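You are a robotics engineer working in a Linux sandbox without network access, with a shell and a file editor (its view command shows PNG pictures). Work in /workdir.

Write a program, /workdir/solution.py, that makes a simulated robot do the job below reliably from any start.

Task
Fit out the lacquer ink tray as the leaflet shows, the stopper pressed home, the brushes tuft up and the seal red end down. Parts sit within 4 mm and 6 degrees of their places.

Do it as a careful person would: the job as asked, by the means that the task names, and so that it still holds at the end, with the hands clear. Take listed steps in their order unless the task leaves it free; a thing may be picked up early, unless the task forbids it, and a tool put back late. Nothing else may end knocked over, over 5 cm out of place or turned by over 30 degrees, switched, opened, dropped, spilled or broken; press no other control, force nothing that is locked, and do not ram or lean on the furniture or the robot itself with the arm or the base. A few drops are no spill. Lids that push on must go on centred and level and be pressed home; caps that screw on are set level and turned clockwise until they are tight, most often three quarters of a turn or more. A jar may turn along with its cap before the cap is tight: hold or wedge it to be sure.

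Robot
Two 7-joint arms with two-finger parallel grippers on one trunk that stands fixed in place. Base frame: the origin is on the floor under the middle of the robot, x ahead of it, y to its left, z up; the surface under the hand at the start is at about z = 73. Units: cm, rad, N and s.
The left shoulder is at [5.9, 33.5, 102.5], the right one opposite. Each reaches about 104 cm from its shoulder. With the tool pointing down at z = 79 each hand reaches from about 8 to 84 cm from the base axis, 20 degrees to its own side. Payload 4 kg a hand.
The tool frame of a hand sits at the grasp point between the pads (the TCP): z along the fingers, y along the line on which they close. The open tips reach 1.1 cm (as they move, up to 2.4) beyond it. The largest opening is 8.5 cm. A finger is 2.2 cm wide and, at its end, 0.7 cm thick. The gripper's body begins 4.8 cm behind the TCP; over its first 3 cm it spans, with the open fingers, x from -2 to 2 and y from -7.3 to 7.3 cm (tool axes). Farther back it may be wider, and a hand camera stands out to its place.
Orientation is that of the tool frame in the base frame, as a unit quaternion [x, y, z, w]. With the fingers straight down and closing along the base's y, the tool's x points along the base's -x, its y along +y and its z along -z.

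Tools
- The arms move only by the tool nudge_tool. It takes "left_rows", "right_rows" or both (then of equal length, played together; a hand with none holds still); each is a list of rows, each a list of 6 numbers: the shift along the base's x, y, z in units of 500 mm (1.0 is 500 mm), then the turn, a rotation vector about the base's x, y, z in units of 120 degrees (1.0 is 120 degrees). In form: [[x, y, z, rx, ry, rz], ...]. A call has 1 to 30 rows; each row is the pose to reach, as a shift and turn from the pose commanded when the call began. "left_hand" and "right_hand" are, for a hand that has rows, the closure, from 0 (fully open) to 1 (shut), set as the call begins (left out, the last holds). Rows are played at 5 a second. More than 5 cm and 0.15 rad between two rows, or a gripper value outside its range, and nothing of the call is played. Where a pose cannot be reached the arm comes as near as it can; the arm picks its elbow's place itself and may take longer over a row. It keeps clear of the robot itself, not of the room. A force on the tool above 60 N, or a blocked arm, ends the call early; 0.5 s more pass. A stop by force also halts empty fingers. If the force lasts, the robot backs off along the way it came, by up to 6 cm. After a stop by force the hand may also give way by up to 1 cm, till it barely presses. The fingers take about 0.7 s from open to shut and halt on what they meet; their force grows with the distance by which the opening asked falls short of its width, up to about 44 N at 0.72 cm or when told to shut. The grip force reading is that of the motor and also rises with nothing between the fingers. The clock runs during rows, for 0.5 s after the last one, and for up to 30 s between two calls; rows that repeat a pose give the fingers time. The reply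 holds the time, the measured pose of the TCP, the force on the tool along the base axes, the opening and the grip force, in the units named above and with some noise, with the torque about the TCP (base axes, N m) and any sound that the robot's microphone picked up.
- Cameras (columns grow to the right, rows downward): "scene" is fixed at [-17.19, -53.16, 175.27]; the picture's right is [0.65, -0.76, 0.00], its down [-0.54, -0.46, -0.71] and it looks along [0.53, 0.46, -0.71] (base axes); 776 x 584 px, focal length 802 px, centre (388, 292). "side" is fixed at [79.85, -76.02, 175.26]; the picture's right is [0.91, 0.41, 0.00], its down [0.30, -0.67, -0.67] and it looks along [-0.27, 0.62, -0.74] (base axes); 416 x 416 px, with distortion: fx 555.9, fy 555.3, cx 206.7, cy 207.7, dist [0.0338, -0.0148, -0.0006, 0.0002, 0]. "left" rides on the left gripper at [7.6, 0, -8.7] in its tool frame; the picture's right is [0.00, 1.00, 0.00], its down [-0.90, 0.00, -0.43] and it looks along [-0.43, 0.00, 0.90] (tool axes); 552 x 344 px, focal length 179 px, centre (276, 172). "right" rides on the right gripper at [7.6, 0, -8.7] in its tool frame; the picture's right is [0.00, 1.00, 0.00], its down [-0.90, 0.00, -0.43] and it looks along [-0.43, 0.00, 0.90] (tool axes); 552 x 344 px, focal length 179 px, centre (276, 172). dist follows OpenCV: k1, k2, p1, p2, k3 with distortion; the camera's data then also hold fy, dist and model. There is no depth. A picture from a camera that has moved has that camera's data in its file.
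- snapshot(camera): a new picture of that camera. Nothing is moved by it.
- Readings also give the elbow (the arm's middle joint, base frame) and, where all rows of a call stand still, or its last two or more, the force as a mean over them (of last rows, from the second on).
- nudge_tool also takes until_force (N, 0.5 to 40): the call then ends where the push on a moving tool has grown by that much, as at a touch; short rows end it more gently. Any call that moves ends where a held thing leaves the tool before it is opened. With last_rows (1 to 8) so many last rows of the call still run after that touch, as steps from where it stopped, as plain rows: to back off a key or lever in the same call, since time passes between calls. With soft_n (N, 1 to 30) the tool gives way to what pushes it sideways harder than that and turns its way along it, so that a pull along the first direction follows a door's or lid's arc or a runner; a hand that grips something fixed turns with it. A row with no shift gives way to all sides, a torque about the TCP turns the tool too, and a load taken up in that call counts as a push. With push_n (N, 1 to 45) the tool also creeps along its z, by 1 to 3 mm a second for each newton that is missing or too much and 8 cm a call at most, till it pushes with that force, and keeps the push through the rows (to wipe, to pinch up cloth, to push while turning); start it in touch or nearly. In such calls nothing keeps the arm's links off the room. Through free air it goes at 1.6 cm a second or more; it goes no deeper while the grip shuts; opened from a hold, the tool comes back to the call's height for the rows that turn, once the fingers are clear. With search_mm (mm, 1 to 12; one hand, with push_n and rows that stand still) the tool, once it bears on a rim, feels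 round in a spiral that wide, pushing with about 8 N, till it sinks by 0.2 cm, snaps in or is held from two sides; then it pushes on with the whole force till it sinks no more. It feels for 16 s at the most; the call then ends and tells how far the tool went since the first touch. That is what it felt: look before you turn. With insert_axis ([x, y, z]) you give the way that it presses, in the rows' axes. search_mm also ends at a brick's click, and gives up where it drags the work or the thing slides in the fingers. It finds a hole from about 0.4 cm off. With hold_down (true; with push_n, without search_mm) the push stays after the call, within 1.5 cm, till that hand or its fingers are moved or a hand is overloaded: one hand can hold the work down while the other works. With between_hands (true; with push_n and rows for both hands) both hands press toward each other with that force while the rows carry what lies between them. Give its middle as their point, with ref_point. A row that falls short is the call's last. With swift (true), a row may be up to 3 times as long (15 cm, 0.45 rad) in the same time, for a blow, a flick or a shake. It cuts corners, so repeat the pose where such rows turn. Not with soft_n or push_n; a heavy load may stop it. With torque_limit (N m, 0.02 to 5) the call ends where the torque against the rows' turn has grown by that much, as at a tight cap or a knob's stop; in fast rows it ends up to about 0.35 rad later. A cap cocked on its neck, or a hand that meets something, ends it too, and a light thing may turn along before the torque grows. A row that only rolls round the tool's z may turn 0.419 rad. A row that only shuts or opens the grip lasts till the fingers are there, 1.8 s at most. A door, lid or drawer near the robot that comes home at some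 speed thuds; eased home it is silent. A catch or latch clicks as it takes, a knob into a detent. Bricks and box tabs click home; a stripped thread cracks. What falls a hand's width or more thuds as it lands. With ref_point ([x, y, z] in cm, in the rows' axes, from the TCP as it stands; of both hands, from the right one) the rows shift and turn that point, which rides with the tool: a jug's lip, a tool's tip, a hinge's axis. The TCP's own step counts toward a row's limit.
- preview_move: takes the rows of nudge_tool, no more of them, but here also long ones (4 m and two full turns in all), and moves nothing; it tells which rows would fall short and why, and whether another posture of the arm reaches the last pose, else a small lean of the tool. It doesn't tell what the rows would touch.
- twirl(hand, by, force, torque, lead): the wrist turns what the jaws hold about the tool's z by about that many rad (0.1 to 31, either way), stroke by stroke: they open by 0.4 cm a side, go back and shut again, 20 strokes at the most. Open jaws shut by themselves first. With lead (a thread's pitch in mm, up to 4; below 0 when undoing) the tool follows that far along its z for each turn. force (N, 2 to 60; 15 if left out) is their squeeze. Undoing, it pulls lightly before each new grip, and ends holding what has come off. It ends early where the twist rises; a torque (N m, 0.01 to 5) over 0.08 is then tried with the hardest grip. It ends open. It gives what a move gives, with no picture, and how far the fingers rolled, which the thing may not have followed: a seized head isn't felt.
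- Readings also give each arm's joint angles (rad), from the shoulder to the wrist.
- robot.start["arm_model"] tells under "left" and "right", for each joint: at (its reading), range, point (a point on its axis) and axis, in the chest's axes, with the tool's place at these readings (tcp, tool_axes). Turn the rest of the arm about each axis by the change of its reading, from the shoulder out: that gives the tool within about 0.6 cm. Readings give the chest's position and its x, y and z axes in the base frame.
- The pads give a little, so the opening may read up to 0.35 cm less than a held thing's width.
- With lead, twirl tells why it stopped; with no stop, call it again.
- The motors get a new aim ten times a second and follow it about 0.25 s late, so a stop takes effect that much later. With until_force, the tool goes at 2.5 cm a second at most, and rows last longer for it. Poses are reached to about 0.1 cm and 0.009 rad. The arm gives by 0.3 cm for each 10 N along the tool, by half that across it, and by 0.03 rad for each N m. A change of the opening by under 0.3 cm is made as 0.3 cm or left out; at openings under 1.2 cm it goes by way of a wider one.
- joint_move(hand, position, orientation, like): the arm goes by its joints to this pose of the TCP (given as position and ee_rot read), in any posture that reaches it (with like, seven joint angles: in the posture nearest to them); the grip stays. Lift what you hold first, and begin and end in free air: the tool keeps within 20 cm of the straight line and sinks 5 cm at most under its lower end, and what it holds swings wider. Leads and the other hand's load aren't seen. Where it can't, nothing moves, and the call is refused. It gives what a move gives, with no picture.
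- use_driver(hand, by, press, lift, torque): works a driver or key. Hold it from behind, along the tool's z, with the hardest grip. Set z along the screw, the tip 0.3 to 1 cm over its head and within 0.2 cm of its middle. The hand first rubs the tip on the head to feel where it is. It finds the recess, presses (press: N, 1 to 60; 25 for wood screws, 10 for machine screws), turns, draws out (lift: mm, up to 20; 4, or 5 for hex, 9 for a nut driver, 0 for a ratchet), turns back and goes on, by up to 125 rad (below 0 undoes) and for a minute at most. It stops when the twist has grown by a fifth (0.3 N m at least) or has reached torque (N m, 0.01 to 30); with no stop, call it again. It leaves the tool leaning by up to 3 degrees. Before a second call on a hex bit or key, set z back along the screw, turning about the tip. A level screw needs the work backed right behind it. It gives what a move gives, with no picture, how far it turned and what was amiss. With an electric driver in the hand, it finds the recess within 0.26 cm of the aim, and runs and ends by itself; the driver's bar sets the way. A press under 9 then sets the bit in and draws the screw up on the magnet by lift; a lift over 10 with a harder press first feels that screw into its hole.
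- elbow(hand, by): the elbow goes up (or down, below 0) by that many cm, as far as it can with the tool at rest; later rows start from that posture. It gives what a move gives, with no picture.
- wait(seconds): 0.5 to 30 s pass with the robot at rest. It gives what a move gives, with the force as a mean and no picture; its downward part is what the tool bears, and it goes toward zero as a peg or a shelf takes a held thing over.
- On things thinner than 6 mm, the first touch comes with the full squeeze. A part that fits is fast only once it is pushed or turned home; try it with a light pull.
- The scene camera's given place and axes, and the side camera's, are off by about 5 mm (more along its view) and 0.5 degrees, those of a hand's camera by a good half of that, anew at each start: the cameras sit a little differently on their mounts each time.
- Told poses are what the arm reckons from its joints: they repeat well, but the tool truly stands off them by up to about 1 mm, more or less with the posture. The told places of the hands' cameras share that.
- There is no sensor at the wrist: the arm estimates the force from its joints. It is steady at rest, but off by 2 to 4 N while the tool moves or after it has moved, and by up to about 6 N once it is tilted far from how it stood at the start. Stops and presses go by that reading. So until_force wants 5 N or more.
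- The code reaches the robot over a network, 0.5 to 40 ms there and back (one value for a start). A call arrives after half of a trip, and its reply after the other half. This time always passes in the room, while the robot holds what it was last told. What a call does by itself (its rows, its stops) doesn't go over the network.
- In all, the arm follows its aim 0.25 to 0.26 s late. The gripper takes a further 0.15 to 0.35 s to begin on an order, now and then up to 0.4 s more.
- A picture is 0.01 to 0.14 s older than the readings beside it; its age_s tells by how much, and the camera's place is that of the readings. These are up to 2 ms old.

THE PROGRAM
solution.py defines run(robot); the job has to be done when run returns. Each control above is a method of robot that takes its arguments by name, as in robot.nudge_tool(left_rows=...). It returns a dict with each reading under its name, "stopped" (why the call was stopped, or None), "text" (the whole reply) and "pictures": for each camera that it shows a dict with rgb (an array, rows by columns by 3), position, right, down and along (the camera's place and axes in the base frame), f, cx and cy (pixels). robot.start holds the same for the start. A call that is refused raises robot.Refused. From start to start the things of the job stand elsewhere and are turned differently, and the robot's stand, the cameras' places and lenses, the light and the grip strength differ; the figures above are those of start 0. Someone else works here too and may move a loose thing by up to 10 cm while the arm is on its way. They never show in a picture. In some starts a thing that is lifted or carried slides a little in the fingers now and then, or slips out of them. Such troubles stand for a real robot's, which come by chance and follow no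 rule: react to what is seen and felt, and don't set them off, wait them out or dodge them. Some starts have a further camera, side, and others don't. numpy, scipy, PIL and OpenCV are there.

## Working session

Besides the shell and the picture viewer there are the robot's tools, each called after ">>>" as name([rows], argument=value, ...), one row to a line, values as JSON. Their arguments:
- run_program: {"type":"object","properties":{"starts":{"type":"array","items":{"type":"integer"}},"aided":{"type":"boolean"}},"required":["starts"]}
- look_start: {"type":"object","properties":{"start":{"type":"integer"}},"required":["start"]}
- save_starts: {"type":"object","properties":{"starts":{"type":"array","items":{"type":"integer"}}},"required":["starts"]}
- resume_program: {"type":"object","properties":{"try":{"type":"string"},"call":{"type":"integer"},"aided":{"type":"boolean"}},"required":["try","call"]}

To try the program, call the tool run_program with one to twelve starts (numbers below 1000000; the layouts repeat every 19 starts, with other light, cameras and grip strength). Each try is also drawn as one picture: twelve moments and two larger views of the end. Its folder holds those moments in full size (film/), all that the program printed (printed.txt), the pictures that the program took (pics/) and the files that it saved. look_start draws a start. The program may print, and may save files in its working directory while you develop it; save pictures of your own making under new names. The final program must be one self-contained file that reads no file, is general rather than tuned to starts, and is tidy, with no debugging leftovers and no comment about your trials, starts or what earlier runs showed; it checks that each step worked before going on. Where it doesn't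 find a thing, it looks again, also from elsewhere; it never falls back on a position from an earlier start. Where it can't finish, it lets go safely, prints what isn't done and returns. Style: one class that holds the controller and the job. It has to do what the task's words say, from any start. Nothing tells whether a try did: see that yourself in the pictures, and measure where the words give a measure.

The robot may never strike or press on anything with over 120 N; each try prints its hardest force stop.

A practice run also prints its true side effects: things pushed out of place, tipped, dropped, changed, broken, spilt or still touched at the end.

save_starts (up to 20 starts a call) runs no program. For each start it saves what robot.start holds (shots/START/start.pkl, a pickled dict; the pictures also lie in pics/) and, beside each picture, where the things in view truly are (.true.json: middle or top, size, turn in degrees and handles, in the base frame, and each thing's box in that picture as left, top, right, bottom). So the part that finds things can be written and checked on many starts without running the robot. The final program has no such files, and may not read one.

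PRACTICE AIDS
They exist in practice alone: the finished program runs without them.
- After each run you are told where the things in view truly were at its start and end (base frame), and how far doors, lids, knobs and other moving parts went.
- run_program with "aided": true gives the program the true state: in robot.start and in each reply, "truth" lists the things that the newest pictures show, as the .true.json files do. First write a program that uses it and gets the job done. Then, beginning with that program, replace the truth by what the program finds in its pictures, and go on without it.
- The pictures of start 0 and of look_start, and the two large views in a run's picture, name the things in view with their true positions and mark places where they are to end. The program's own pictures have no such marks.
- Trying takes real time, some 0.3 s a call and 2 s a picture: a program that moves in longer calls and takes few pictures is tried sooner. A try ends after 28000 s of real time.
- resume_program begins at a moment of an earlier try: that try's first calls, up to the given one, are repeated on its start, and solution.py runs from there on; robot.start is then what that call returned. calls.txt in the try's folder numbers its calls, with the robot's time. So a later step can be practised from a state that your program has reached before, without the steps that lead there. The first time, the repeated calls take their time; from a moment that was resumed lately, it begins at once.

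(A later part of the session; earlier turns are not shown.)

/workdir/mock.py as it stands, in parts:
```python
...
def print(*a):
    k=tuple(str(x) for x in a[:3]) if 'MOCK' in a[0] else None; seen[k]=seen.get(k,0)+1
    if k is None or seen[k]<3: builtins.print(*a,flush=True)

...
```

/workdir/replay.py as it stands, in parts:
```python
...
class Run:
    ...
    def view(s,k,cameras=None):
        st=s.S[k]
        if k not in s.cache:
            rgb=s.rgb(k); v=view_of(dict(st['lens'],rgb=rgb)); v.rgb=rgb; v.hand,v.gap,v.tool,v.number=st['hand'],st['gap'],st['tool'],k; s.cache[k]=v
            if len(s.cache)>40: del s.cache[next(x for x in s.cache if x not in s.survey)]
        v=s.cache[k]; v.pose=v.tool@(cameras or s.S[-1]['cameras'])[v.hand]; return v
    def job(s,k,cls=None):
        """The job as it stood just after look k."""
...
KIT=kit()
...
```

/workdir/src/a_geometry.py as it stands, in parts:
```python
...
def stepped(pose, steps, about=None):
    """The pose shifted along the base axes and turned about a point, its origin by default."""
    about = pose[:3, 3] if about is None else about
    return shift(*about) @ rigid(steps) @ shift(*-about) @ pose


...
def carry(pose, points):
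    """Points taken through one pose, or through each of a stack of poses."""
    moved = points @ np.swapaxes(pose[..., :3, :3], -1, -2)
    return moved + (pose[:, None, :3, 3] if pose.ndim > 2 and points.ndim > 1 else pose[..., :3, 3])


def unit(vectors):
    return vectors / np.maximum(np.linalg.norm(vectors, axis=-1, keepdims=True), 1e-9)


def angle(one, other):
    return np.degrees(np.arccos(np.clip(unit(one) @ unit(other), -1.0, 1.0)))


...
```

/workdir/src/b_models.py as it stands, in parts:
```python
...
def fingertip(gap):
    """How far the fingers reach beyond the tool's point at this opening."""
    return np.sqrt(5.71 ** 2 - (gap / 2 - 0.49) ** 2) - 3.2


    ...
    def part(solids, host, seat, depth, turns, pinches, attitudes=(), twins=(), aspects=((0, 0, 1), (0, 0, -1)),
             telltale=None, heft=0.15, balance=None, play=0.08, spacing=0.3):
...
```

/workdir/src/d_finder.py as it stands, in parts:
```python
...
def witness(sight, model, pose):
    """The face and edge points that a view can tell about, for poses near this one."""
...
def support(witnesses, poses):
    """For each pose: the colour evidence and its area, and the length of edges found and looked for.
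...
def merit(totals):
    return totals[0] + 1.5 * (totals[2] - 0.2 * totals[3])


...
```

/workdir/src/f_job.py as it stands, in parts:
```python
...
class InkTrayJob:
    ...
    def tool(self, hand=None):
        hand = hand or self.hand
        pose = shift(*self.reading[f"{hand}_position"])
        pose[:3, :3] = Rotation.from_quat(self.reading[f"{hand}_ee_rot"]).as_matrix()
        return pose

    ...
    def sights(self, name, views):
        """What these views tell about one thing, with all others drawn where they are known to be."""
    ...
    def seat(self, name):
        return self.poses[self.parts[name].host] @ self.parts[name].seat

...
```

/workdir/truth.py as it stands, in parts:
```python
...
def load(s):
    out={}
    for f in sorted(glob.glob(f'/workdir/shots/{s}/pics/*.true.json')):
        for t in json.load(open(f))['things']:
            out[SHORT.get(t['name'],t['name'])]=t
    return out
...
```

```bash
cd /workdir && for f in runs/02[2-9]*/log.txt runs/03*/log.txt; do awk -v d=$(basename $(dirname $f)) '/  load /{l=$0} /!! slid/{s=l; sub(/.*err/,"err",s); t=$0; sub(/.*slid/,"",t); print d,$1,t,"|",s}' $f; done | sed -E 's/ +/ /g; s/\[ /[/g; s/_start/ /; s/yaw [-0-9.]+ //' | grep "err" | sort -k4,4 -s | cut -c1-120
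```

```text
022 106 756 bamboo brush [-0.03 0.01 0.01] -0.0 | err [-0.04 0.18 0.06] tilt 0.3/1
022 109 1325 bamboo brush [-0.06 -0.02 0.02] 0.0 | err [-0.03 0.1 0.04] tilt 0.5/1
024 110 793 bamboo brush [-0.08 0. 0.03] 0.0 | err [0.04 0.01 -0.04] tilt 0.1/0
024 110 794 bamboo brush [0.03 0. -0.01] 0.0 | err [0.08 -0. -0.07] tilt 0.1/0
024 112 753 bamboo brush [-0.06 -0.01 0.02] -0.0 | err [-0.01 -0.1 0.03] tilt 0.1/0
024 113 867 bamboo brush [-0.08 0. 0.04] 0.0 | err [-0.07 -0.09 -0.08] tilt 0.4/1
024 114 838 bamboo brush [-0.02 0. 0.01] -0.0 | err [0.09 -0.05 -0.01] tilt 0.2/0
024 115 813 bamboo brush [-0.03 -0.01 0.01] 0.0 | err [0.07 -0.15 0.09] tilt 0.4/1
024 115 906 bamboo brush [-0.59 0.01 0.17] 0.0 | err [-0.89 -0.82 -0.58] tilt 0.3/1
024 115 915 bamboo brush [0.18 -0.01 -0.07] 0.0 | err [-0.28 -0.28 -0.23] tilt 0.3/0
024 115 920 bamboo brush [-0.13 0. 0.05] -0.0 | err [-0.12 -0.11 -0. ] tilt 0.2/0
025 116 529 bamboo brush [-0.04 0.01 0.01] 0.0 | err [-0.01 0.09 0.07] tilt 0.1/0
025 116 530 bamboo brush [-0.02 0.01 0.01] 0.0 | err [0.04 0.06 0.02] tilt 0.2/0
025 117 573 bamboo brush [-0.03 -0.01 0.01] -0.0 | err [-0.03 -0.03 0.04] tilt 0.0/0
025 118 512 bamboo brush [0.09 0.02 -0.02] 0.0 | err [0.05 0.07 0.09] tilt 0.4/0
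025 118 514 bamboo brush [0.03 0.01 -0.01] 0.0 | err [0.02 0.05 -0.01] tilt 0.4/0
025 119 705 bamboo brush [0.02 -0.02 -0.01] -0.0 | err [-0.02 -0.06 -0.07] tilt 0.1/0
025 120 506 bamboo brush [-0.03 -0.01 0.01] 0.0 | err [0.02 -0.02 0.04] tilt 0.2/0
025 122 766 bamboo brush [0.04 0.01 -0.01] -0.0 | err [0.06 0.03 -0.07] tilt 0.1/0
025 124 584 bamboo brush [-0.03 -0. 0.01] -0.0 | err [-0.02 -0.06 -0.01] tilt 0.4/0
025 125 517 bamboo brush [0.03 -0.01 -0.01] 0.0 | err [-0.04 -0.01 0.09] tilt 0.1/0
025 125 518 bamboo brush [0.03 -0.01 -0.01] -0.0 | err [-0.03 0.03 0.05] tilt 0.1/0
028 128 612 bamboo brush [-0.04 -0.02 0.01] -0.0 | err [0.06 0.04 -0.05] tilt 0.2/0
030 132 588 bamboo brush [0.02 0. -0.01] -0.0 | err [0.01 -0.1 -0.08] tilt 0.4/0
030 132 588 bamboo brush [-0.02 0.01 0.01] 0.0 | err [0.07 -0.04 -0.06] tilt 0.3/0
030 132 644 bamboo brush [0.62 -0. 1.06] -0.0 | err [0.05 -0.14 -1.07] tilt 0.4/3
030 132 645 bamboo brush [-0.17 0.01 0.05] 0.0 | err [0.11 -0.27 -1.06] tilt 0.2/3
030 132 720 bamboo brush [0.12 0.01 -0.05] -0.0 | err [0.04 -0.17 -0.13] tilt 0.2/0
030 132 721 bamboo brush [0.03 0.02 -0.01] 0.0 | err [0.03 -0.21 -0.25] tilt 0.1/0
030 133 579 bamboo brush [-0.16 -0. 0.05] 0.0 | err [0.15 0.06 0.07] tilt 0.2/1
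030 134 475 bamboo brush [-0.11 -0.01 0.03] 0.0 | err [0.02 -0.03 -0.08] tilt 0.3/1
030 134 476 bamboo brush [0.05 -0.01 -0.02] -0.0 | err [-0.01 0.01 -0.06] tilt 0.4/1
030 135 613 bamboo brush [-0.03 -0.01 0.01] 0.0 | err [0. 0.03 0.04] tilt 0.4/0
030 136 530 bamboo brush [0.08 -0.01 -0.02] -0.0 | err [-0.05 0.07 -0.01] tilt 0.3/0
030 136 532 bamboo brush [-0.03 -0.01 0.01] 0.0 | err [-0.02 0.05 0.01] tilt 0.2/0
030 150 510 bamboo brush [-0.03 -0.02 0.01] 0.0 | err [0.03 -0.06 -0.01] tilt 0.4/1
030 150 512 bamboo brush [0.03 -0.02 -0.01] -0.0 | err [-0.05 -0.07 -0.08] tilt 0.4/1
030 150 523 bamboo brush [-0.03 -0. 0.01] 0.0 | err [0.01 0.13 0.07] tilt 0.5/0
032 142 481 bamboo brush [0.03 -0.02 -0.01] 0.0 | err [0.07 0.12 0.09] tilt 0.7/1
032 142 482 bamboo brush [0.03 -0.02 -0.01] 0.0 | err [0.04 0.16 0.03] tilt 0.4/0
035 152 558 bamboo brush [-0.06 -0.01 0.02] -0.0 | err [-0.02 0.01 0.01] tilt 0.2/0
035 153 557 bamboo brush [-0.08 -0.03 0.02] 0.0 | err [-0.02 -0.07 -0.01] tilt 0.5/0
035 153 558 bamboo brush [0.03 -0.03 -0.01] -0.0 | err [-0.09 -0. -0.02] tilt 0.1/0
035 154 496 bamboo brush [-0.14 -0.01 0.04] 0.0 | err [0. 0.02 -0.02] tilt 0.2/0
035 154 497 bamboo brush [0.05 -0.02 -0.02] -0.0 | err [0.04 0.01 0.01] tilt 0.5/1
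035 155 525 bamboo brush [-0.03 -0.01 0.01] -0.0 | err [-0.03 -0.04 -0.01] tilt 0.3/0
035 155 526 bamboo brush [0.03 -0.01 -0.01] 0.0 | err [-0.03 0.08 -0.05] tilt 0.6/1
035 157 616 bamboo brush [-0.04 -0. 0.01] -0.0 | err [0.03 0.05 0.01] tilt 0.2/0
036 159 597 bamboo brush [-0.02 0. 0.01] -0.0 | err [-0.07 -0.02 -0.03] tilt 0.5/0
036 160 560 bamboo brush [-0.06 -0.01 0.02] -0.0 | err [-0.01 -0.01 0.06] tilt 0.2/0
036 161 549 bamboo brush [-0.08 -0.01 0.02] -0.0 | err [0.02 -0.09 0.01] tilt 0.1/0
036 162 718 bamboo brush [-0.06 -0.01 0.02] -0.0 | err [0.04 0.04 0.09] tilt 0.2/0
036 162 719 bamboo brush [0.03 -0.02 -0.01] -0.0 | err [-0.03 0.07 0.01] tilt 0.3/0
036 163 811 bamboo brush [-0.03 -0.02 0.01] -0.0 | err [-0.01 0.05 -0.05] tilt 0.3/0
036 164 590 bamboo brush [-0.11 -0.02 0.03] 0.0 | err [-0.16 -0.29 -0.01] tilt 0.4/0
036 164 592 bamboo brush [0.03 -0.02 -0.01] 0.0 | err [-0.11 -0.28 -0.02] tilt 0.1/0
036 165 505 bamboo brush [0.06 -0. -0.02] -0.0 | err [-0.01 -0.07 -0. ] tilt 0.3/0
036 165 505 bamboo brush [0.02 -0.01 -0.01] -0.0 | err [-0.03 -0.07 -0.11] tilt 0.3/0
022 106 905 black brush [-0.08 0. 0.03] 0.0 | err [-0.04 -0.09 -0. ] tilt 0.1/0
022 106 906 black brush [0.06 0.02 -0.02] 0.0 | err [0.03 -0.07 -0.06] tilt 0.1/0
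022 108 1011 black brush [-0.08 -0.01 0.02] 0.0 | err [-0. -0.11 0.16] tilt 0.3/1
022 108 1012 black brush [0.03 -0.01 -0.01] 0.0 | err [0.07 -0.1 0.08] tilt 0.3/1
022 109 1428 black brush [-0.02 0. 0.01] 0.0 | err [0.09 -0.08 -0.02] tilt 0.2/1
024 111 962 black brush [-0.08 0.01 0.02] 0.0 | err [0.1 -0.04 0.08] tilt 0.3/1
024 111 964 black brush [0.06 0.01 -0.01] 0.0 | err [0.05 -0. 0.01] tilt 0.3/0
024 113 958 black brush [-0.82 -0.02 0.29] 0.0 | err [0.4 -0.75 -0.78] tilt 0.1/0
024 113 959 black brush [0.05 -0.02 -0.02] 0.0 | err [0.37 -0.69 -0.79] tilt 0.1/0
024 115 1022 black brush [-0.07 0. 0.03] 0.0 | err [0.08 -0.05 0.01] tilt 0.2/1
025 116 578 black brush [-0.13 0. 0.05] 0.0 | err [0.14 0.16 -0.11] tilt 0.1/0
025 117 623 black brush [-0.06 -0. 0.02] 0.0 | err [0.03 -0.02 0.08] tilt 0.2/0
025 118 583 black brush [-0.14 0. 0.05] 0.0 | err [0.11 -0.14 0.02] tilt 0.2/0
025 118 590 black brush [0.03 -0. -0.01] 0.0 | err [0.06 -0.12 -0. ] tilt 0.1/0
025 119 755 black brush [0.02 -0.01 -0.01] 0.0 | err [-0.02 0.01 0.04] tilt 0.1/0
025 120 594 black brush [-0.04 -0.01 0.02] 0.0 | err [0.1 -0.02 0.04] tilt 0.2/0
025 122 813 black brush [-0.02 0. 0.01] 0.0 | err [0.04 -0.02 0.01] tilt 0.2/1
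025 124 629 black brush [-0.14 0. 0.05] 0.0 | err [0.17 0.12 0.05] tilt 0.3/1
025 125 568 black brush [-0.11 -0. 0.04] 0.0 | err [0.17 -0.18 -0.01] tilt 0.3/0
030 132 762 black brush [-0.11 0. 0.04] 0.0 | err [0.12 -0.1 -0.06] tilt 0.2/0
030 132 768 black brush [0.02 -0. -0.01] 0.0 | err [-0.01 -0.1 0.02] tilt 0.3/0
030 133 644 black brush [-0.04 -0. 0.02] 0.0 | err [0.15 0.1 0.04] tilt 0.4/0
030 134 532 black brush [0.23 -0. -0.08] 0.0 | err [0.06 0.03 -0.23] tilt 0.5/1
030 134 539 black brush [-0.02 0.01 0.01] 0.0 | err [-0.11 -0.08 -0.04] tilt 0.3/1
030 135 657 black brush [-0.07 0. 0.03] 0.0 | err [0.12 0.09 0.12] tilt 0.5/1
030 136 587 black brush [-0.07 -0.01 0.02] 0.0 | err [-0.01 -0.1 -0.05] tilt 0.2/0
030 137 572 black brush [-0.09 -0.01 0.03] 0.0 | err [-0.04 0.08 0.07] tilt 0.1/0
030 150 582 black brush [-0.09 -0.01 0.03] 0.0 | err [0.04 -0.05 0.06] tilt 0.3/0
035 151 886 black brush [-0.07 0. 0.03] 0.0 | err [0.03 -0.04 0.13] tilt 0.1/0
035 151 887 black brush [-0.02 -0. 0.01] 0.0 | err [0.08 -0.04 0.15] tilt 0.3/0
035 152 610 black brush [0.07 -0.01 -0.02] 0.0 | err [0.03 0.09 0.05] tilt 0.2/0
035 152 612 black brush [0.02 -0.01 -0.01] 0.0 | err [0.1 0.08 0.08] tilt 0.7/1
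035 153 601 black brush [-0.14 0. 0.05] 0.0 | err [0.12 0.13 0.05] tilt 0.2/0
035 154 539 black brush [-0.09 -0. 0.03] 0.0 | err [0.05 0.15 0.1 ] tilt 0.2/0
035 155 579 black brush [-0.09 0.01 0.03] 0.0 | err [0.03 -0.04 -0.01] tilt 0.1/0
035 156 617 black brush [-0.07 0. 0.02] 0.0 | err [0.04 -0.06 0.05] tilt 0.1/0
035 157 668 black brush [-0.19 0.01 0.07] 0.0 | err [0.09 -0.14 0.01] tilt 0.2/0
035 157 669 black brush [0.07 0.01 -0.03] 0.0 | err [0.09 -0.02 0.01] tilt 0.1/0
036 159 647 black brush [-0.18 -0.01 0.06] 0.0 | err [-0.01 -0.13 -0.01] tilt 0.1/0
036 159 648 black brush [0.02 -0. -0.01] 0.0 | err [0.01 -0.14 -0.01] tilt 0.1/0
036 160 628 black brush [-0.14 -0.01 0.05] 0.0 | err [-0. -0.07 0.09] tilt 0.4/0
036 160 630 black brush [0.02 -0. -0.01] 0.0 | err [0.05 -0.08 0.09] tilt 0.2/0
036 161 622 black brush [-0.05 0. 0.02] 0.0 | err [0.1 -0.09 -0.02] tilt 0.2/0
036 163 866 black brush [-0.04 -0. 0.02] 0.0 | err [0.08 -0.12 -0.01] tilt 0.3/0
036 164 633 black brush [-0.07 0.01 0.02] 0.0 | err [-0. 0.07 0.07] tilt 0.3/0
036 164 634 black brush [0.02 0.01 -0.01] 0.0 | err [0. 0.03 0.03] tilt 0.3/0
036 165 574 black brush [-0.07 0. 0.02] 0.0 | err [-0. -0.08 0.03] tilt 0.3/0
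024 110 458 dropper [-0.03 0.02 0.63] -0.7 | err [0.07 0.06 -0.04] tilt 0.5/0
025 121 380 dropper [0. 0.02 0.51] -0.8 | err [0. 0.02 -0.15] tilt 0.8/0
032 139 265 dropper [-0.03 0.03 0.39] -0.4 | err [-0. -0.01 0. ] tilt 1.1/1
036 162 339 dropper [-0.08 -0.03 0.22] -1.2 | err [-0.05 -0.01 0.62] tilt 1.3/0
022 106 663 ink stick [-0.01 0.01 0.38] -1.0 | err [-0.07 -0.03 -0.25] tilt 0.6/1
022 109 1232 ink stick [0.11 -0.01 0.1 ] 0.5 | err [0.09 0.07 -0.04] tilt 90.7/90
025 123 150 inkstone [-0. -0.01 0.41] 1.1 | err [-0.05 -0.02 -0.04] tilt 0.4/0
035 151 341 inkstone [0. 0.02 0.02] -2.1 | err [0.04 0.02 -0.25] tilt 1.9/6
022 108 559 lid [0. -0.02 0.1 ] 0.2 | err [-0.02 0. 0.14] tilt 0.7/1
036 163 327 lid [0.01 0. -0.05] 0.4 | err [-0.02 -0.01 0.06] tilt 0.5/0
030 137 140 long divider [-0.03 0. 0.31] 0.7 | err [0.08 0.07 -0.25] tilt 0.6/3
025 119 231 pot [-0.1 -0. 0.59] -1.4 | err [0.08 -0.02 0.04] tilt 1.5/1
025 122 287 pot [0.06 0. 0.14] -1.1 | err [-0.04 -0.05 -0.02] tilt 0.8/2
030 137 241 pot [0.07 0. 0.1 ] -1.2 | err [0.04 0.04 0. ] tilt 1.5/0
022 106 988 red brush [0.04 -0.01 -0.01] 0.0 | err [-0.02 0.02 -0.11] tilt 0.2/1
022 106 990 red brush [0.07 -0.01 -0.02] 0.0 | err [0.04 -0.05 -0.12] tilt 0.4/0
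022 108 1108 red brush [-0.02 0.01 0.01] 0.0 | err [0.09 -0.07 -0.02] tilt 0.4/0
022 108 1110 red brush [-0.02 0.01 0.01] 0.0 | err [0.09 -0.06 -0.02] tilt 0.3/0
022 109 1553 red brush [-0.07 0.01 0.02] 0.0 | err [0.03 -0.1 -0.03] tilt 0.4/1
024 111 1060 red brush [-0.2 -0.01 0.07] -0.0 | err [0.1 -0.23 -0.01] tilt 0.3/1
024 111 1061 red brush [0.1 -0.01 -0.03] -0.0 | err [0.03 -0.11 -0.01] tilt 0.3/0
024 113 1255 red brush [-0.13 0.01 0.04] 0.0 | err [-0.05 0.1 0. ] tilt 0.2/0
024 113 1257 red brush [0.07 0.02 -0.02] 0.0 | err [-0.05 0.07 0.01] tilt 0.0/0
024 114 1188 red brush [0.11 0.01 -0.04] 0.0 | err [-0.04 -0.05 0.14] tilt 0.1/0
024 114 1189 red brush [-0.02 0. 0.01] 0.0 | err [0.02 -0.09 0.15] tilt 0.1/0
025 117 674 red brush [-0.1 0. 0.04] 0.0 | err [0.02 -0.01 0.06] tilt 0.4/0
025 117 675 red brush [0.1 -0. -0.03] -0.0 | err [-0.06 0.07 0.07] tilt 0.4/0
025 117 828 red brush [-0.19 -0. 0.07] 0.0 | err [0.07 -0.03 0.15] tilt 0.1/1
025 117 830 red brush [0.1 -0. -0.03] -0.0 | err [0.03 0.04 0.18] tilt 0.0/1
025 118 645 red brush [-0.12 0.01 0.04] 0.0 | err [0.1 -0.1 -0. ] tilt 0.3/0
025 118 646 red brush [0.12 0.01 -0.04] -0.0 | err [0.01 -0. -0.02] tilt 0.2/0
025 119 817 red brush [-0.02 -0. 0.01] 0.0 | err [-0.06 0.04 0.09] tilt 0.3/0
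025 119 818 red brush [0.2 0. -0.07] -0.0 | err [-0.08 0.14 0.08] tilt 0.2/0
025 120 652 red brush [-0.05 -0. 0.02] -0.0 | err [0.1 -0.01 -0. ] tilt 0.4/0
025 120 654 red brush [0.1 0.01 -0.03] -0.0 | err [-0.01 0.06 -0.02] tilt 0.3/0
025 122 866 red brush [0.08 0.01 -0.02] 0.0 | err [-0. -0.02 0.04] tilt 0.4/1
025 124 682 red brush [0.02 0.01 -0.01] 0.0 | err [-0.02 -0.01 0.03] tilt 0.3/0
025 125 642 red brush [-0.2 0.01 0.07] 0.0 | err [0.14 -0.12 0.12] tilt 0.1/0
025 125 643 red brush [0.07 0.01 -0.02] -0.0 | err [0.07 0.03 0.07] tilt 0.1/0
030 132 832 red brush [-0.12 0.01 0.04] 0.0 | err [0.08 -0.09 0.06] tilt 0.3/0
030 132 834 red brush [0.1 0.01 -0.03] -0.0 | err [0.01 0.04 0.04] tilt 0.3/0
030 133 684 red brush [-0.1 -0. 0.03] -0.0 | err [0.14 -0.12 0.06] tilt 0.5/1
030 133 731 red brush [0.02 0. -0.01] -0.0 | err [0.03 -0.07 0.04] tilt 0.1/0
030 134 595 red brush [0.15 0. -0.05] -0.0 | err [-0.01 0.07 -0. ] tilt 0.2/0
030 134 597 red brush [-0.03 -0. 0.01] -0.0 | err [0. 0.08 0. ] tilt 0.4/0
030 135 791 red brush [0.09 -0. -0.02] -0.0 | err [0.03 0.05 0.12] tilt 0.2/0
030 135 820 red brush [-0.17 -0. 0.06] 0.0 | err [0.21 -0.23 0.01] tilt 0.3/0
030 135 821 red brush [0.12 0. -0.04] 0.0 | err [0.11 -0.11 -0.09] tilt 0.3/0
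030 137 628 red brush [-0.17 -0.01 0.06] 0.0 | err [0.02 -0.11 -0.02] tilt 0.2/0
030 137 630 red brush [0.12 -0. -0.04] -0.0 | err [-0.02 -0.04 0.02] tilt 0.4/0
030 150 627 red brush [-0.12 -0. 0.04] 0.0 | err [0.12 -0.13 0.09] tilt 0.2/0
030 150 628 red brush [0.1 -0. -0.03] -0.0 | err [0.05 -0.05 0.03] tilt 0.3/0
035 152 660 red brush [-0.1 0. 0.04] 0.0 | err [-0. -0.03 -0.04] tilt 0.2/0
035 152 661 red brush [0.07 -0. -0.03] -0.0 | err [-0. 0.06 -0. ] tilt 0.4/0
035 153 660 red brush [0.12 0.01 -0.04] -0.0 | err [-0.02 0.03 -0.07] tilt 0.2/0
035 154 598 red brush [-0.02 0.01 0.01] 0.0 | err [0.01 0.01 -0.03] tilt 0.3/0
035 155 630 red brush [-0.15 0. 0.05] 0.0 | err [0.05 -0.04 0.04] tilt 0.2/0
035 155 631 red brush [0.03 0. -0.01] 0.0 | err [0.09 -0.05 -0.02] tilt 0.2/0
035 156 676 red brush [-0.2 0. 0.06] 0.0 | err [0.04 -0.11 0.01] tilt 0.3/1
035 156 678 red brush [0.1 0. -0.03] -0.0 | err [0.02 -0.04 -0.03] tilt 0.3/0
035 157 717 red brush [0.03 0. -0.01] 0.0 | err [0.07 0.03 0.02] tilt 0.3/0
035 157 718 red brush [0.1 -0. -0.03] -0.0 | err [0.01 0.08 0.03] tilt 0.1/0
035 157 764 red brush [0.1 -0.01 -0.03] -0.0 | err [-0.02 0.16 0.04] tilt 0.3/0
035 157 765 red brush [-0.03 -0. 0.01] -0.0 | err [-0.02 0.07 0.04] tilt 0.4/0
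036 159 689 red brush [-0.1 0.02 0.03] 0.0 | err [-0.01 0.02 -0. ] tilt 0.4/0
036 160 681 red brush [0.13 0.03 -0.04] 0.0 | err [-0.06 -0.02 -0.11] tilt 0.2/1
036 160 682 red brush [-0.02 0.04 0.01] 0.0 | err [-0.05 0.04 -0.14] tilt 0.2/1
036 160 688 red brush [-0.03 0.01 0.01] 0.0 | err [-0.11 -0.1 -0.02] tilt 0.1/1
036 161 667 red brush [-0.02 0. 0.01] 0.0 | err [0.06 0.02 0.11] tilt 0.3/0
036 161 668 red brush [0.07 0. -0.02] -0.0 | err [-0.04 0.03 0.07] tilt 0.4/0
036 163 919 red brush [0.2 -0.01 -0.06] -0.0 | err [-0.04 0.21 0.09] tilt 0.4/0
036 163 982 red brush [0.05 -0.02 -0.02] -0.0 | err [-0.07 0.09 -0.07] tilt 0.2/0
036 163 1131 red brush [0.07 -0.01 -0.02] -0.0 | err [-0.06 0. -0.04] tilt 0.1/0
036 164 689 red brush [-0.22 0. 0.08] -0.0 | err [-0.14 0.15 0.15] tilt 0.3/0
036 165 624 red brush [-0.12 0.01 0.04] 0.0 | err [0.08 -0.03 0.04] tilt 0.3/0
036 165 625 red brush [0.08 0.01 -0.02] -0.0 | err [0.07 -0.06 0.02] tilt 0.3/0
025 116 202 rest [-0.01 0.01 0.42] -0.2 | err [-0.01 0.01 0.03] tilt 0.1/0
025 119 905 seal [-1.25 0.01 2.14] 0.0 | err [-0.06 0.45 -0.46] tilt 0.3/1
025 124 729 seal [0.04 0.02 0.33] -0.0 | err [0.09 0.06 -0.11] tilt 0.2/1
036 162 1553 seal [-0.01 0. 1.62] -0.0 | err [-0.01 -0.02 -0.06] tilt 0.1/1
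036 162 2181 seal [-0.01 0.02 2.46] -0.0 | err [-0.05 0.04 -0.45] tilt 0.4/1
036 163 1024 seal [0.08 0.01 0.26] 0.0 | err [0.07 0.08 -0.04] tilt 0.5/0
036 165 474 stand [-0.11 -0. 0.34] 0.4 | err [-0.02 0.02 -0.05] tilt 2.3/2
022 107 798 stopper [0.02 -0.02 0.04] 7.6 | err [-0.06 -0.23 -0.14] tilt 7.1/4
022 107 804 stopper [-0.02 -0. -0.01] -11.8 | err [0.1 -0.01 0. ] tilt 11.9/9
022 107 810 stopper [-0.03 0. -0.02] 4.6 | err [0.05 -0.1 -0.08] tilt 4.0/5
024 115 530 stopper [-0.03 0.02 -0.01] -3.0 | err [0.03 -0.09 -0.04] tilt 3.3/1
025 122 597 stopper [0.1 -0.03 0.11] 2.3 | err [-0.13 0.02 -0.11] tilt 2.9/5
030 132 371 stopper [0.02 0.03 0.15] -2.3 | err [-0.01 0.03 0.03] tilt 2.4/3
030 134 345 stopper [-0.06 -0.02 0.3 ] -1.0 | err [0.13 0.17 -0.11] tilt 1.2/1
030 135 375 stopper [-0.09 0.02 0.28] -1.3 | err [0.05 0.2 -0.12] tilt 1.4/1
032 139 372 stopper [-0.05 0.04 0.38] 0.0 | err [0.08 0.22 -0.22] tilt 0.3/2
032 139 486 stopper [-0.01 0. -0. ] -19.1 | err [-0.68 -0.36 -0.97] tilt 18.5/15
032 139 490 stopper [0.02 -0. 0.02] -4.7 | err [-0.51 -0.22 -1.13] tilt 4.2/35
035 151 679 stopper [-0.06 -0.02 0.21] 0.0 | err [0.01 0.22 0.01] tilt 0.9/2
035 152 411 stopper [-0.06 -0.04 0.21] -1.0 | err [0.06 0.17 -0.04] tilt 1.0/2
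035 153 385 stopper [-0.31 -0.01 0.35] 1.4 | err [0.23 0.28 -0.06] tilt 1.1/1
035 153 387 stopper [-0.07 0.02 0.2 ] 6.0 | err [0.27 0.46 -0.21] tilt 5.2/2
035 153 400 stopper [-0.01 -0.01 -0. ] -7.3 | err [0.29 0.55 -0.13] tilt 5.2/6
035 153 404 stopper [-0.02 0.02 -0.01] 2.5 | err [0.23 0.53 -0.16] tilt 1.8/1
035 153 410 stopper [-0.01 0.02 -0.01] -1.6 | err [0.3 0.51 -0.13] tilt 1.7/3
035 153 414 stopper [-0.04 0.03 -0.02] 2.3 | err [0.29 0.51 -0.19] tilt 1.8/1
035 153 419 stopper [-0.02 0.02 -0.01] -1.8 | err [0.28 0.5 -0.11] tilt 2.1/2
035 153 424 stopper [-0.04 0.03 -0.02] 2.3 | err [0.25 0.51 -0.21] tilt 1.4/1
035 153 429 stopper [-0.02 0.02 -0.01] -2.3 | err [0.3 0.54 -0.15] tilt 2.2/1
036 160 363 stopper [-0.03 -0.02 -0.01] 26.5 | err [0.26 0.09 0.28] tilt 94.3/94
036 164 456 stopper [-0.06 0.02 0.2 ] -1.1 | err [0.02 0.2 -0.05] tilt 1.5/2
```

```bash
cd /workdir && cat > t_st2.py <<'E'
from replay import *
np.set_printoptions(precision=2,suppress=True,linewidth=220)
rows={}
for d in sorted(glob.glob('runs/0[23]*/states.pkl')):
    name=d.split('/')[1]
    if name<'024': continue
    S=pickle.load(open(d,'rb'))
    for k,s in enumerate(S[:-2]):
        if s['tag']!='insert' or S[k-1]['tag']=='insert' or S[k+1]['tag']!='insert': continue
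        n=s['held']; h=KIT[n].host
        if h not in s['truth'] or h not in S[k+1]['truth']: continue
        cam=(s['tool']@s['cameras'][s['hand']])[:3,3]; ray=carry(s['poses'][h],KIT[n].seat[:3,3])-cam; a=unit(ray*(1,1,0))
        e=lambda k,kt:(carry(S[k]['poses'][h],KIT[h].middle)-S[kt]['truth'][h]['centre'])@a
        el=90-angle(ray,np.array([0,0,-1.]))
        rows.setdefault((h,'<35' if el<35 else '<50' if el<50 else '>50'),[]).append((e(k,k),e(k+2,k+1)))
for key in sorted(rows):
    v=np.array(rows[key]); print(key,len(v),'prior med|e| %.2f p90 %.2f'%tuple(np.percentile(abs(v[:,0]),[50,90])),' post %.2f %.2f mean %.2f'%(*np.percentile(abs(v[:,1]),[50,90]),v[:,1].mean()))
E
./py t_st2.py
cat > t_st3.py <<'E'
from replay import *
np.set_printoptions(precision=2,suppress=True,linewidth=220)
def gains(sight, part, pose, pads, plumb):
    axes = sight.view.tool[:3, :3]
    ways = unit(np.linspace(plumb, -axes[2], 3) * (1, 0, 1)) @ axes.T
    slides, swivels = (grid.ravel() for grid in np.meshgrid(np.arange(0.0, 1.2, 0.08), np.linspace(-1.0, 1.0, 21) ** 3))
    steps = np.vstack([np.c_[np.outer(slides, way), np.outer(swivels * 1.5 / part.size.max(), axes[:, 1])] for way in ways])
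    trials, witnesses = stepped(pose, steps, pads), [witness(sight, part, pose)]
    totals = np.hstack([support(witnesses, some) for some in np.split(trials, len(ways))])
    m=merit(totals) / (totals[1] + totals[3] + 1).mean()- 0.2 * np.tile(abs(swivels), len(ways)); z=np.flatnonzero(~steps.any(1))[0]
    only=np.where(np.tile(slides,3)==0,m,-9)
    return m[z], m.max()-m[z], np.tile(slides,3)[m.argmax()], only.max()-m[z], np.degrees(np.tile(swivels,3)[only.argmax()]*.63)
for d in sorted(glob.glob('runs/03*/states.pkl')):
    r=Run(d.split('/')[1])
    if r.blind: continue
    ks=[k for k,s in enumerate(r.S) if s['tag']=='insert' and s['held']=='stopper']
    if not ks: continue
    out=[]; g=r.S[ks[0]]['grasp']
    for k in ks[:4]:
        if k-ks[0]>3: break
        j=r.job(k); j.survey_views=[]; v=r.view(k,j.cameras); s=j.sights('stopper',[v])[0]
        pads=carry(v.tool,np.array([0,0,fingertip(j.width)-.8]))
        out.append('%.2f+%.2f(%.1f)/%.2f(%d)'%gains(s,KIT['stopper'],v.tool@g,pads,j.plumb))
    print(r.name,'  '.join(out))
E
time ./py t_st3.py
```

```text
('dropper', '<35') 35 prior med|e| 0.04 p90 0.09  post 0.06 0.17 mean 0.06
('dropper', '>50') 2 prior med|e| 0.14 p90 0.16  post 0.62 1.10 mean 0.62
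('pot', '>50') 38 prior med|e| 0.05 p90 0.12  post 0.05 0.13 mean -0.05
('rest', '>50') 37 prior med|e| 0.05 p90 0.12  post 0.03 0.08 mean -0.02
('stand', '<35') 2 prior med|e| 0.07 p90 0.07  post 0.05 0.05 mean -0.05
('stand', '<50') 28 prior med|e| 0.03 p90 0.08  post 0.06 0.13 mean -0.05
('stand', '>50') 113 prior med|e| 0.04 p90 0.11  post 0.05 0.10 mean -0.03
('tray', '<50') 1 prior med|e| 0.00 p90 0.00  post 0.02 0.02 mean 0.02
('tray', '>50') 275 prior med|e| 0.03 p90 0.09  post 0.03 0.10 mean 0.01
030_start132 0.23+0.15(0.2)/0.04(-2)  0.19+0.12(0.2)/0.04(-2)  0.25+0.11(0.2)/0.02(-2)  0.24+0.10(0.2)/0.02(-2)
030_start133 0.10+0.14(0.9)/0.00(0)  0.10+0.09(0.1)/0.04(0)  0.26+0.08(0.2)/0.04(0)
030_start134 0.27+0.17(0.3)/0.00(0)  0.31+0.11(0.2)/0.01(0)
030_start135 0.19+0.01(0.8)/0.00(0)  0.18+0.24(0.3)/0.02(0)  0.24+0.11(0.2)/0.02(2)  0.30+0.13(0.2)/0.07(4)
030_start136 0.52+0.06(0.2)/0.01(0)  0.54+0.08(0.2)/0.01(0)  0.54+0.06(0.2)/0.02(2)  0.57+0.06(0.1)/0.02(2)
030_start137 0.39+0.09(0.2)/0.08(7)  0.22+0.05(0.2)/0.03(-2)
030_start150 0.43+0.05(0.4)/0.00(0)  0.61+0.04(0.1)/0.03(0)  0.63+0.03(0.1)/0.01(2)
032_start139 0.18+0.13(0.3)/0.00(0)  0.30+0.20(0.4)/0.07(4)  0.24+0.25(0.4)/0.08(2)  0.20+0.19(0.4)/0.06(4)
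032_start142 0.61+0.00(0.0)/0.00(0)  0.59+0.02(0.2)/0.00(0)
035_start151 0.17+0.05(0.2)/0.00(0)  -0.05+0.20(0.2)/0.09(7)
035_start152 0.08+0.19(0.2)/0.00(0)  0.36+0.07(0.2)/0.02(4)  0.33+0.16(0.2)/0.01(0)
035_start153 0.01+0.17(0.5)/0.00(0)  -0.07+0.17(0.2)/0.05(-4)  0.05+0.06(0.2)/0.00(0)  0.02+0.06(0.2)/0.00(0)
035_start154 0.37+0.13(0.1)/0.02(-7)  0.54+0.04(0.2)/0.02(2)
035_start155 0.45+0.01(0.1)/0.00(0)  0.71+0.00(0.1)/0.00(0)
035_start156 0.47+0.07(0.2)/0.02(4)  0.41+0.01(0.0)/0.01(2)  0.51+0.00(0.0)/0.00(2)  0.52+0.00(0.0)/0.00(2)
035_start157 0.35+0.03(0.1)/0.01(0)  0.53+0.02(0.1)/0.01(2)
036_start159 0.37+0.01(0.0)/0.01(2)  0.58+0.01(0.0)/0.01(2)  0.56+0.00(0.1)/0.00(0)  0.54+0.02(0.2)/0.00(0)
036_start160 0.35+0.04(0.1)/0.02(2)  0.57+0.09(0.2)/0.03(4)
036_start161 0.56+0.09(0.2)/0.01(0)  0.49+0.04(0.2)/0.02(7)  0.55+0.01(0.0)/0.01(0)
036_start162 0.15+0.08(0.2)/0.02(-4)  0.33+0.07(0.2)/0.01(-4)
036_start163 0.22+0.10(0.1)/0.00(0)  0.19+0.09(0.2)/0.01(-7)  0.18+0.09(0.2)/0.03(-12)  0.18+0.08(0.2)/0.03(-12)
036_start164 0.43+0.07(0.2)/0.03(-2)  0.41+0.20(0.2)/0.02(7)
036_start165 0.10+0.08(0.2)/0.01(0)  0.09+0.05(0.2)/0.00(0)  0.06+0.07(0.2)/0.01(0)
real	0m17.084s
user	0m16.603s
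sys	0m0.176s
```

```bash
cd /workdir && for f in runs/02[4-9]*/log.txt runs/03*/log.txt; do awk '/=== attempt/{on=($0~/stopper/)} on&&/sunk to/{gsub(/[][]/," ");printf "%s ",$NF} on&&/seated stopper/&&!s{printf "%s| ",substr($4,1,1);s=1} /take stopper/{s=0}' $f; done; echo; sed -n 120,160p hooks.py | cut -c1-260
```

```text
0.09 T| T| 0.1 T| 0.12 T| 0.6 0.73 0.75 0.15 T| 0.16 T| 0.11 T| 0.63 0.67 0.75 0.21 T| 0.14 T| 0.67 0.12 T| 0.1 T| 0.15 T| 0.16 T| 0.19 T| 0.72 0.85 0.81 0.73 0.85 0.84 0.84 0.81 0.84 0.15 T| 0.67 0.18 T| 0.06 T| 0.76 0.76 0.08 T| 0.81 0.82 0.81 0.14 T| 0.09 T| 0.62 0.15 T| 0.54 0.59 -0.01 T| 1.87 0.71 -0.38 T| 0.16 T| 0.18 T| 0.61 0.1 T| 0.71 0.71 0.68 0.68 0.66 0.67 0.67 0.69 0.66 0.65 -0.02 T| 0.1 T| 0.11 T| 0.81 0.78 0.8 0.15 T| 0.2 T| 0.87 0.83 0.95 0.77 0.75 0.83 0.94 0.28 T| 0.1 T| 0.85 0.15 T| 0.14 T| 0.86 0.84 0.86 0.85 0.86 0.86 0.82 0.84 0.83 0.69 0.83 0.67 T| 0.15 T| 0.66 0.2 T| 
        try: seat = super().sight_seat(n, view)
        finally: q = s.q()
        d = difference(old, seat); s.p('  seat', q, d[:3], np.degrees(d[3:]), s.err(s.parts[n].host)); return seat
    def glide(s, goal, pace=1.5, **k):
        r = super().glide(goal, pace, **k)
        if sys._getframe(1).f_code.co_name == 'trim': s.trims.append(difference(s.tool(), goal))
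        if s.held and 'until_force' in k and sys._getframe(1).f_code.co_name == 'insert':
            h = (s.poses[s.held] - s.seat(s.held))[:3, 3]; s.p('  sunk to', h); s.probes += 1
        return r
    def insert(s, n):
        s.probes = 0
        try: return super().insert(n)
        finally:
            if s.probes > 1: s.ev('probes', n, s.probes)
    def press(s, n):
        s.verbose = True
        try: super().press(n)
        finally: s.verbose = False
    def seated(s, n, view):
        r = super().seated(n, view); s.p('  seated', n, r, s.q(), 'misfit %.2f' % s.misfit(n, s.poses[n], s.seat(n)), s.err(n))
        if not r: s.ev('unseated', n)
        return r
    def attempt(s, n):
        s.p('=== attempt', n); s.tries += 1
        if s.tries > TRIES: raise StopIteration
        try: return super().attempt(n)
        except RuntimeError as e: s.ev('FAIL', n, str(e)[:60]); raise
    def fit(s, n):
        s.name = n; s.tries = 0
        if n in s.given_up: return
        try: super().fit(n)
        except (RuntimeError, StopIteration): s.ev('GAVE UP', n); s.given_up.add(n)
def run(robot):
    job = DevJob(robot)
    try: job.run()
    except TimeUp: job.ev('TIME UP')
    except Exception: job.ev(traceback.format_exc()[-500:])
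    finally:
        pickle.dump(job.states, open('states.pkl', 'wb')); open('events.txt', 'w').write('\n'.join(job.events) + '\n'); print(len(job.events), 'events, t', job.reading['t'], 'cpu', round(time.process_time()), 'MB', __import__('resource').getrusage(0).ru_maxrss
```

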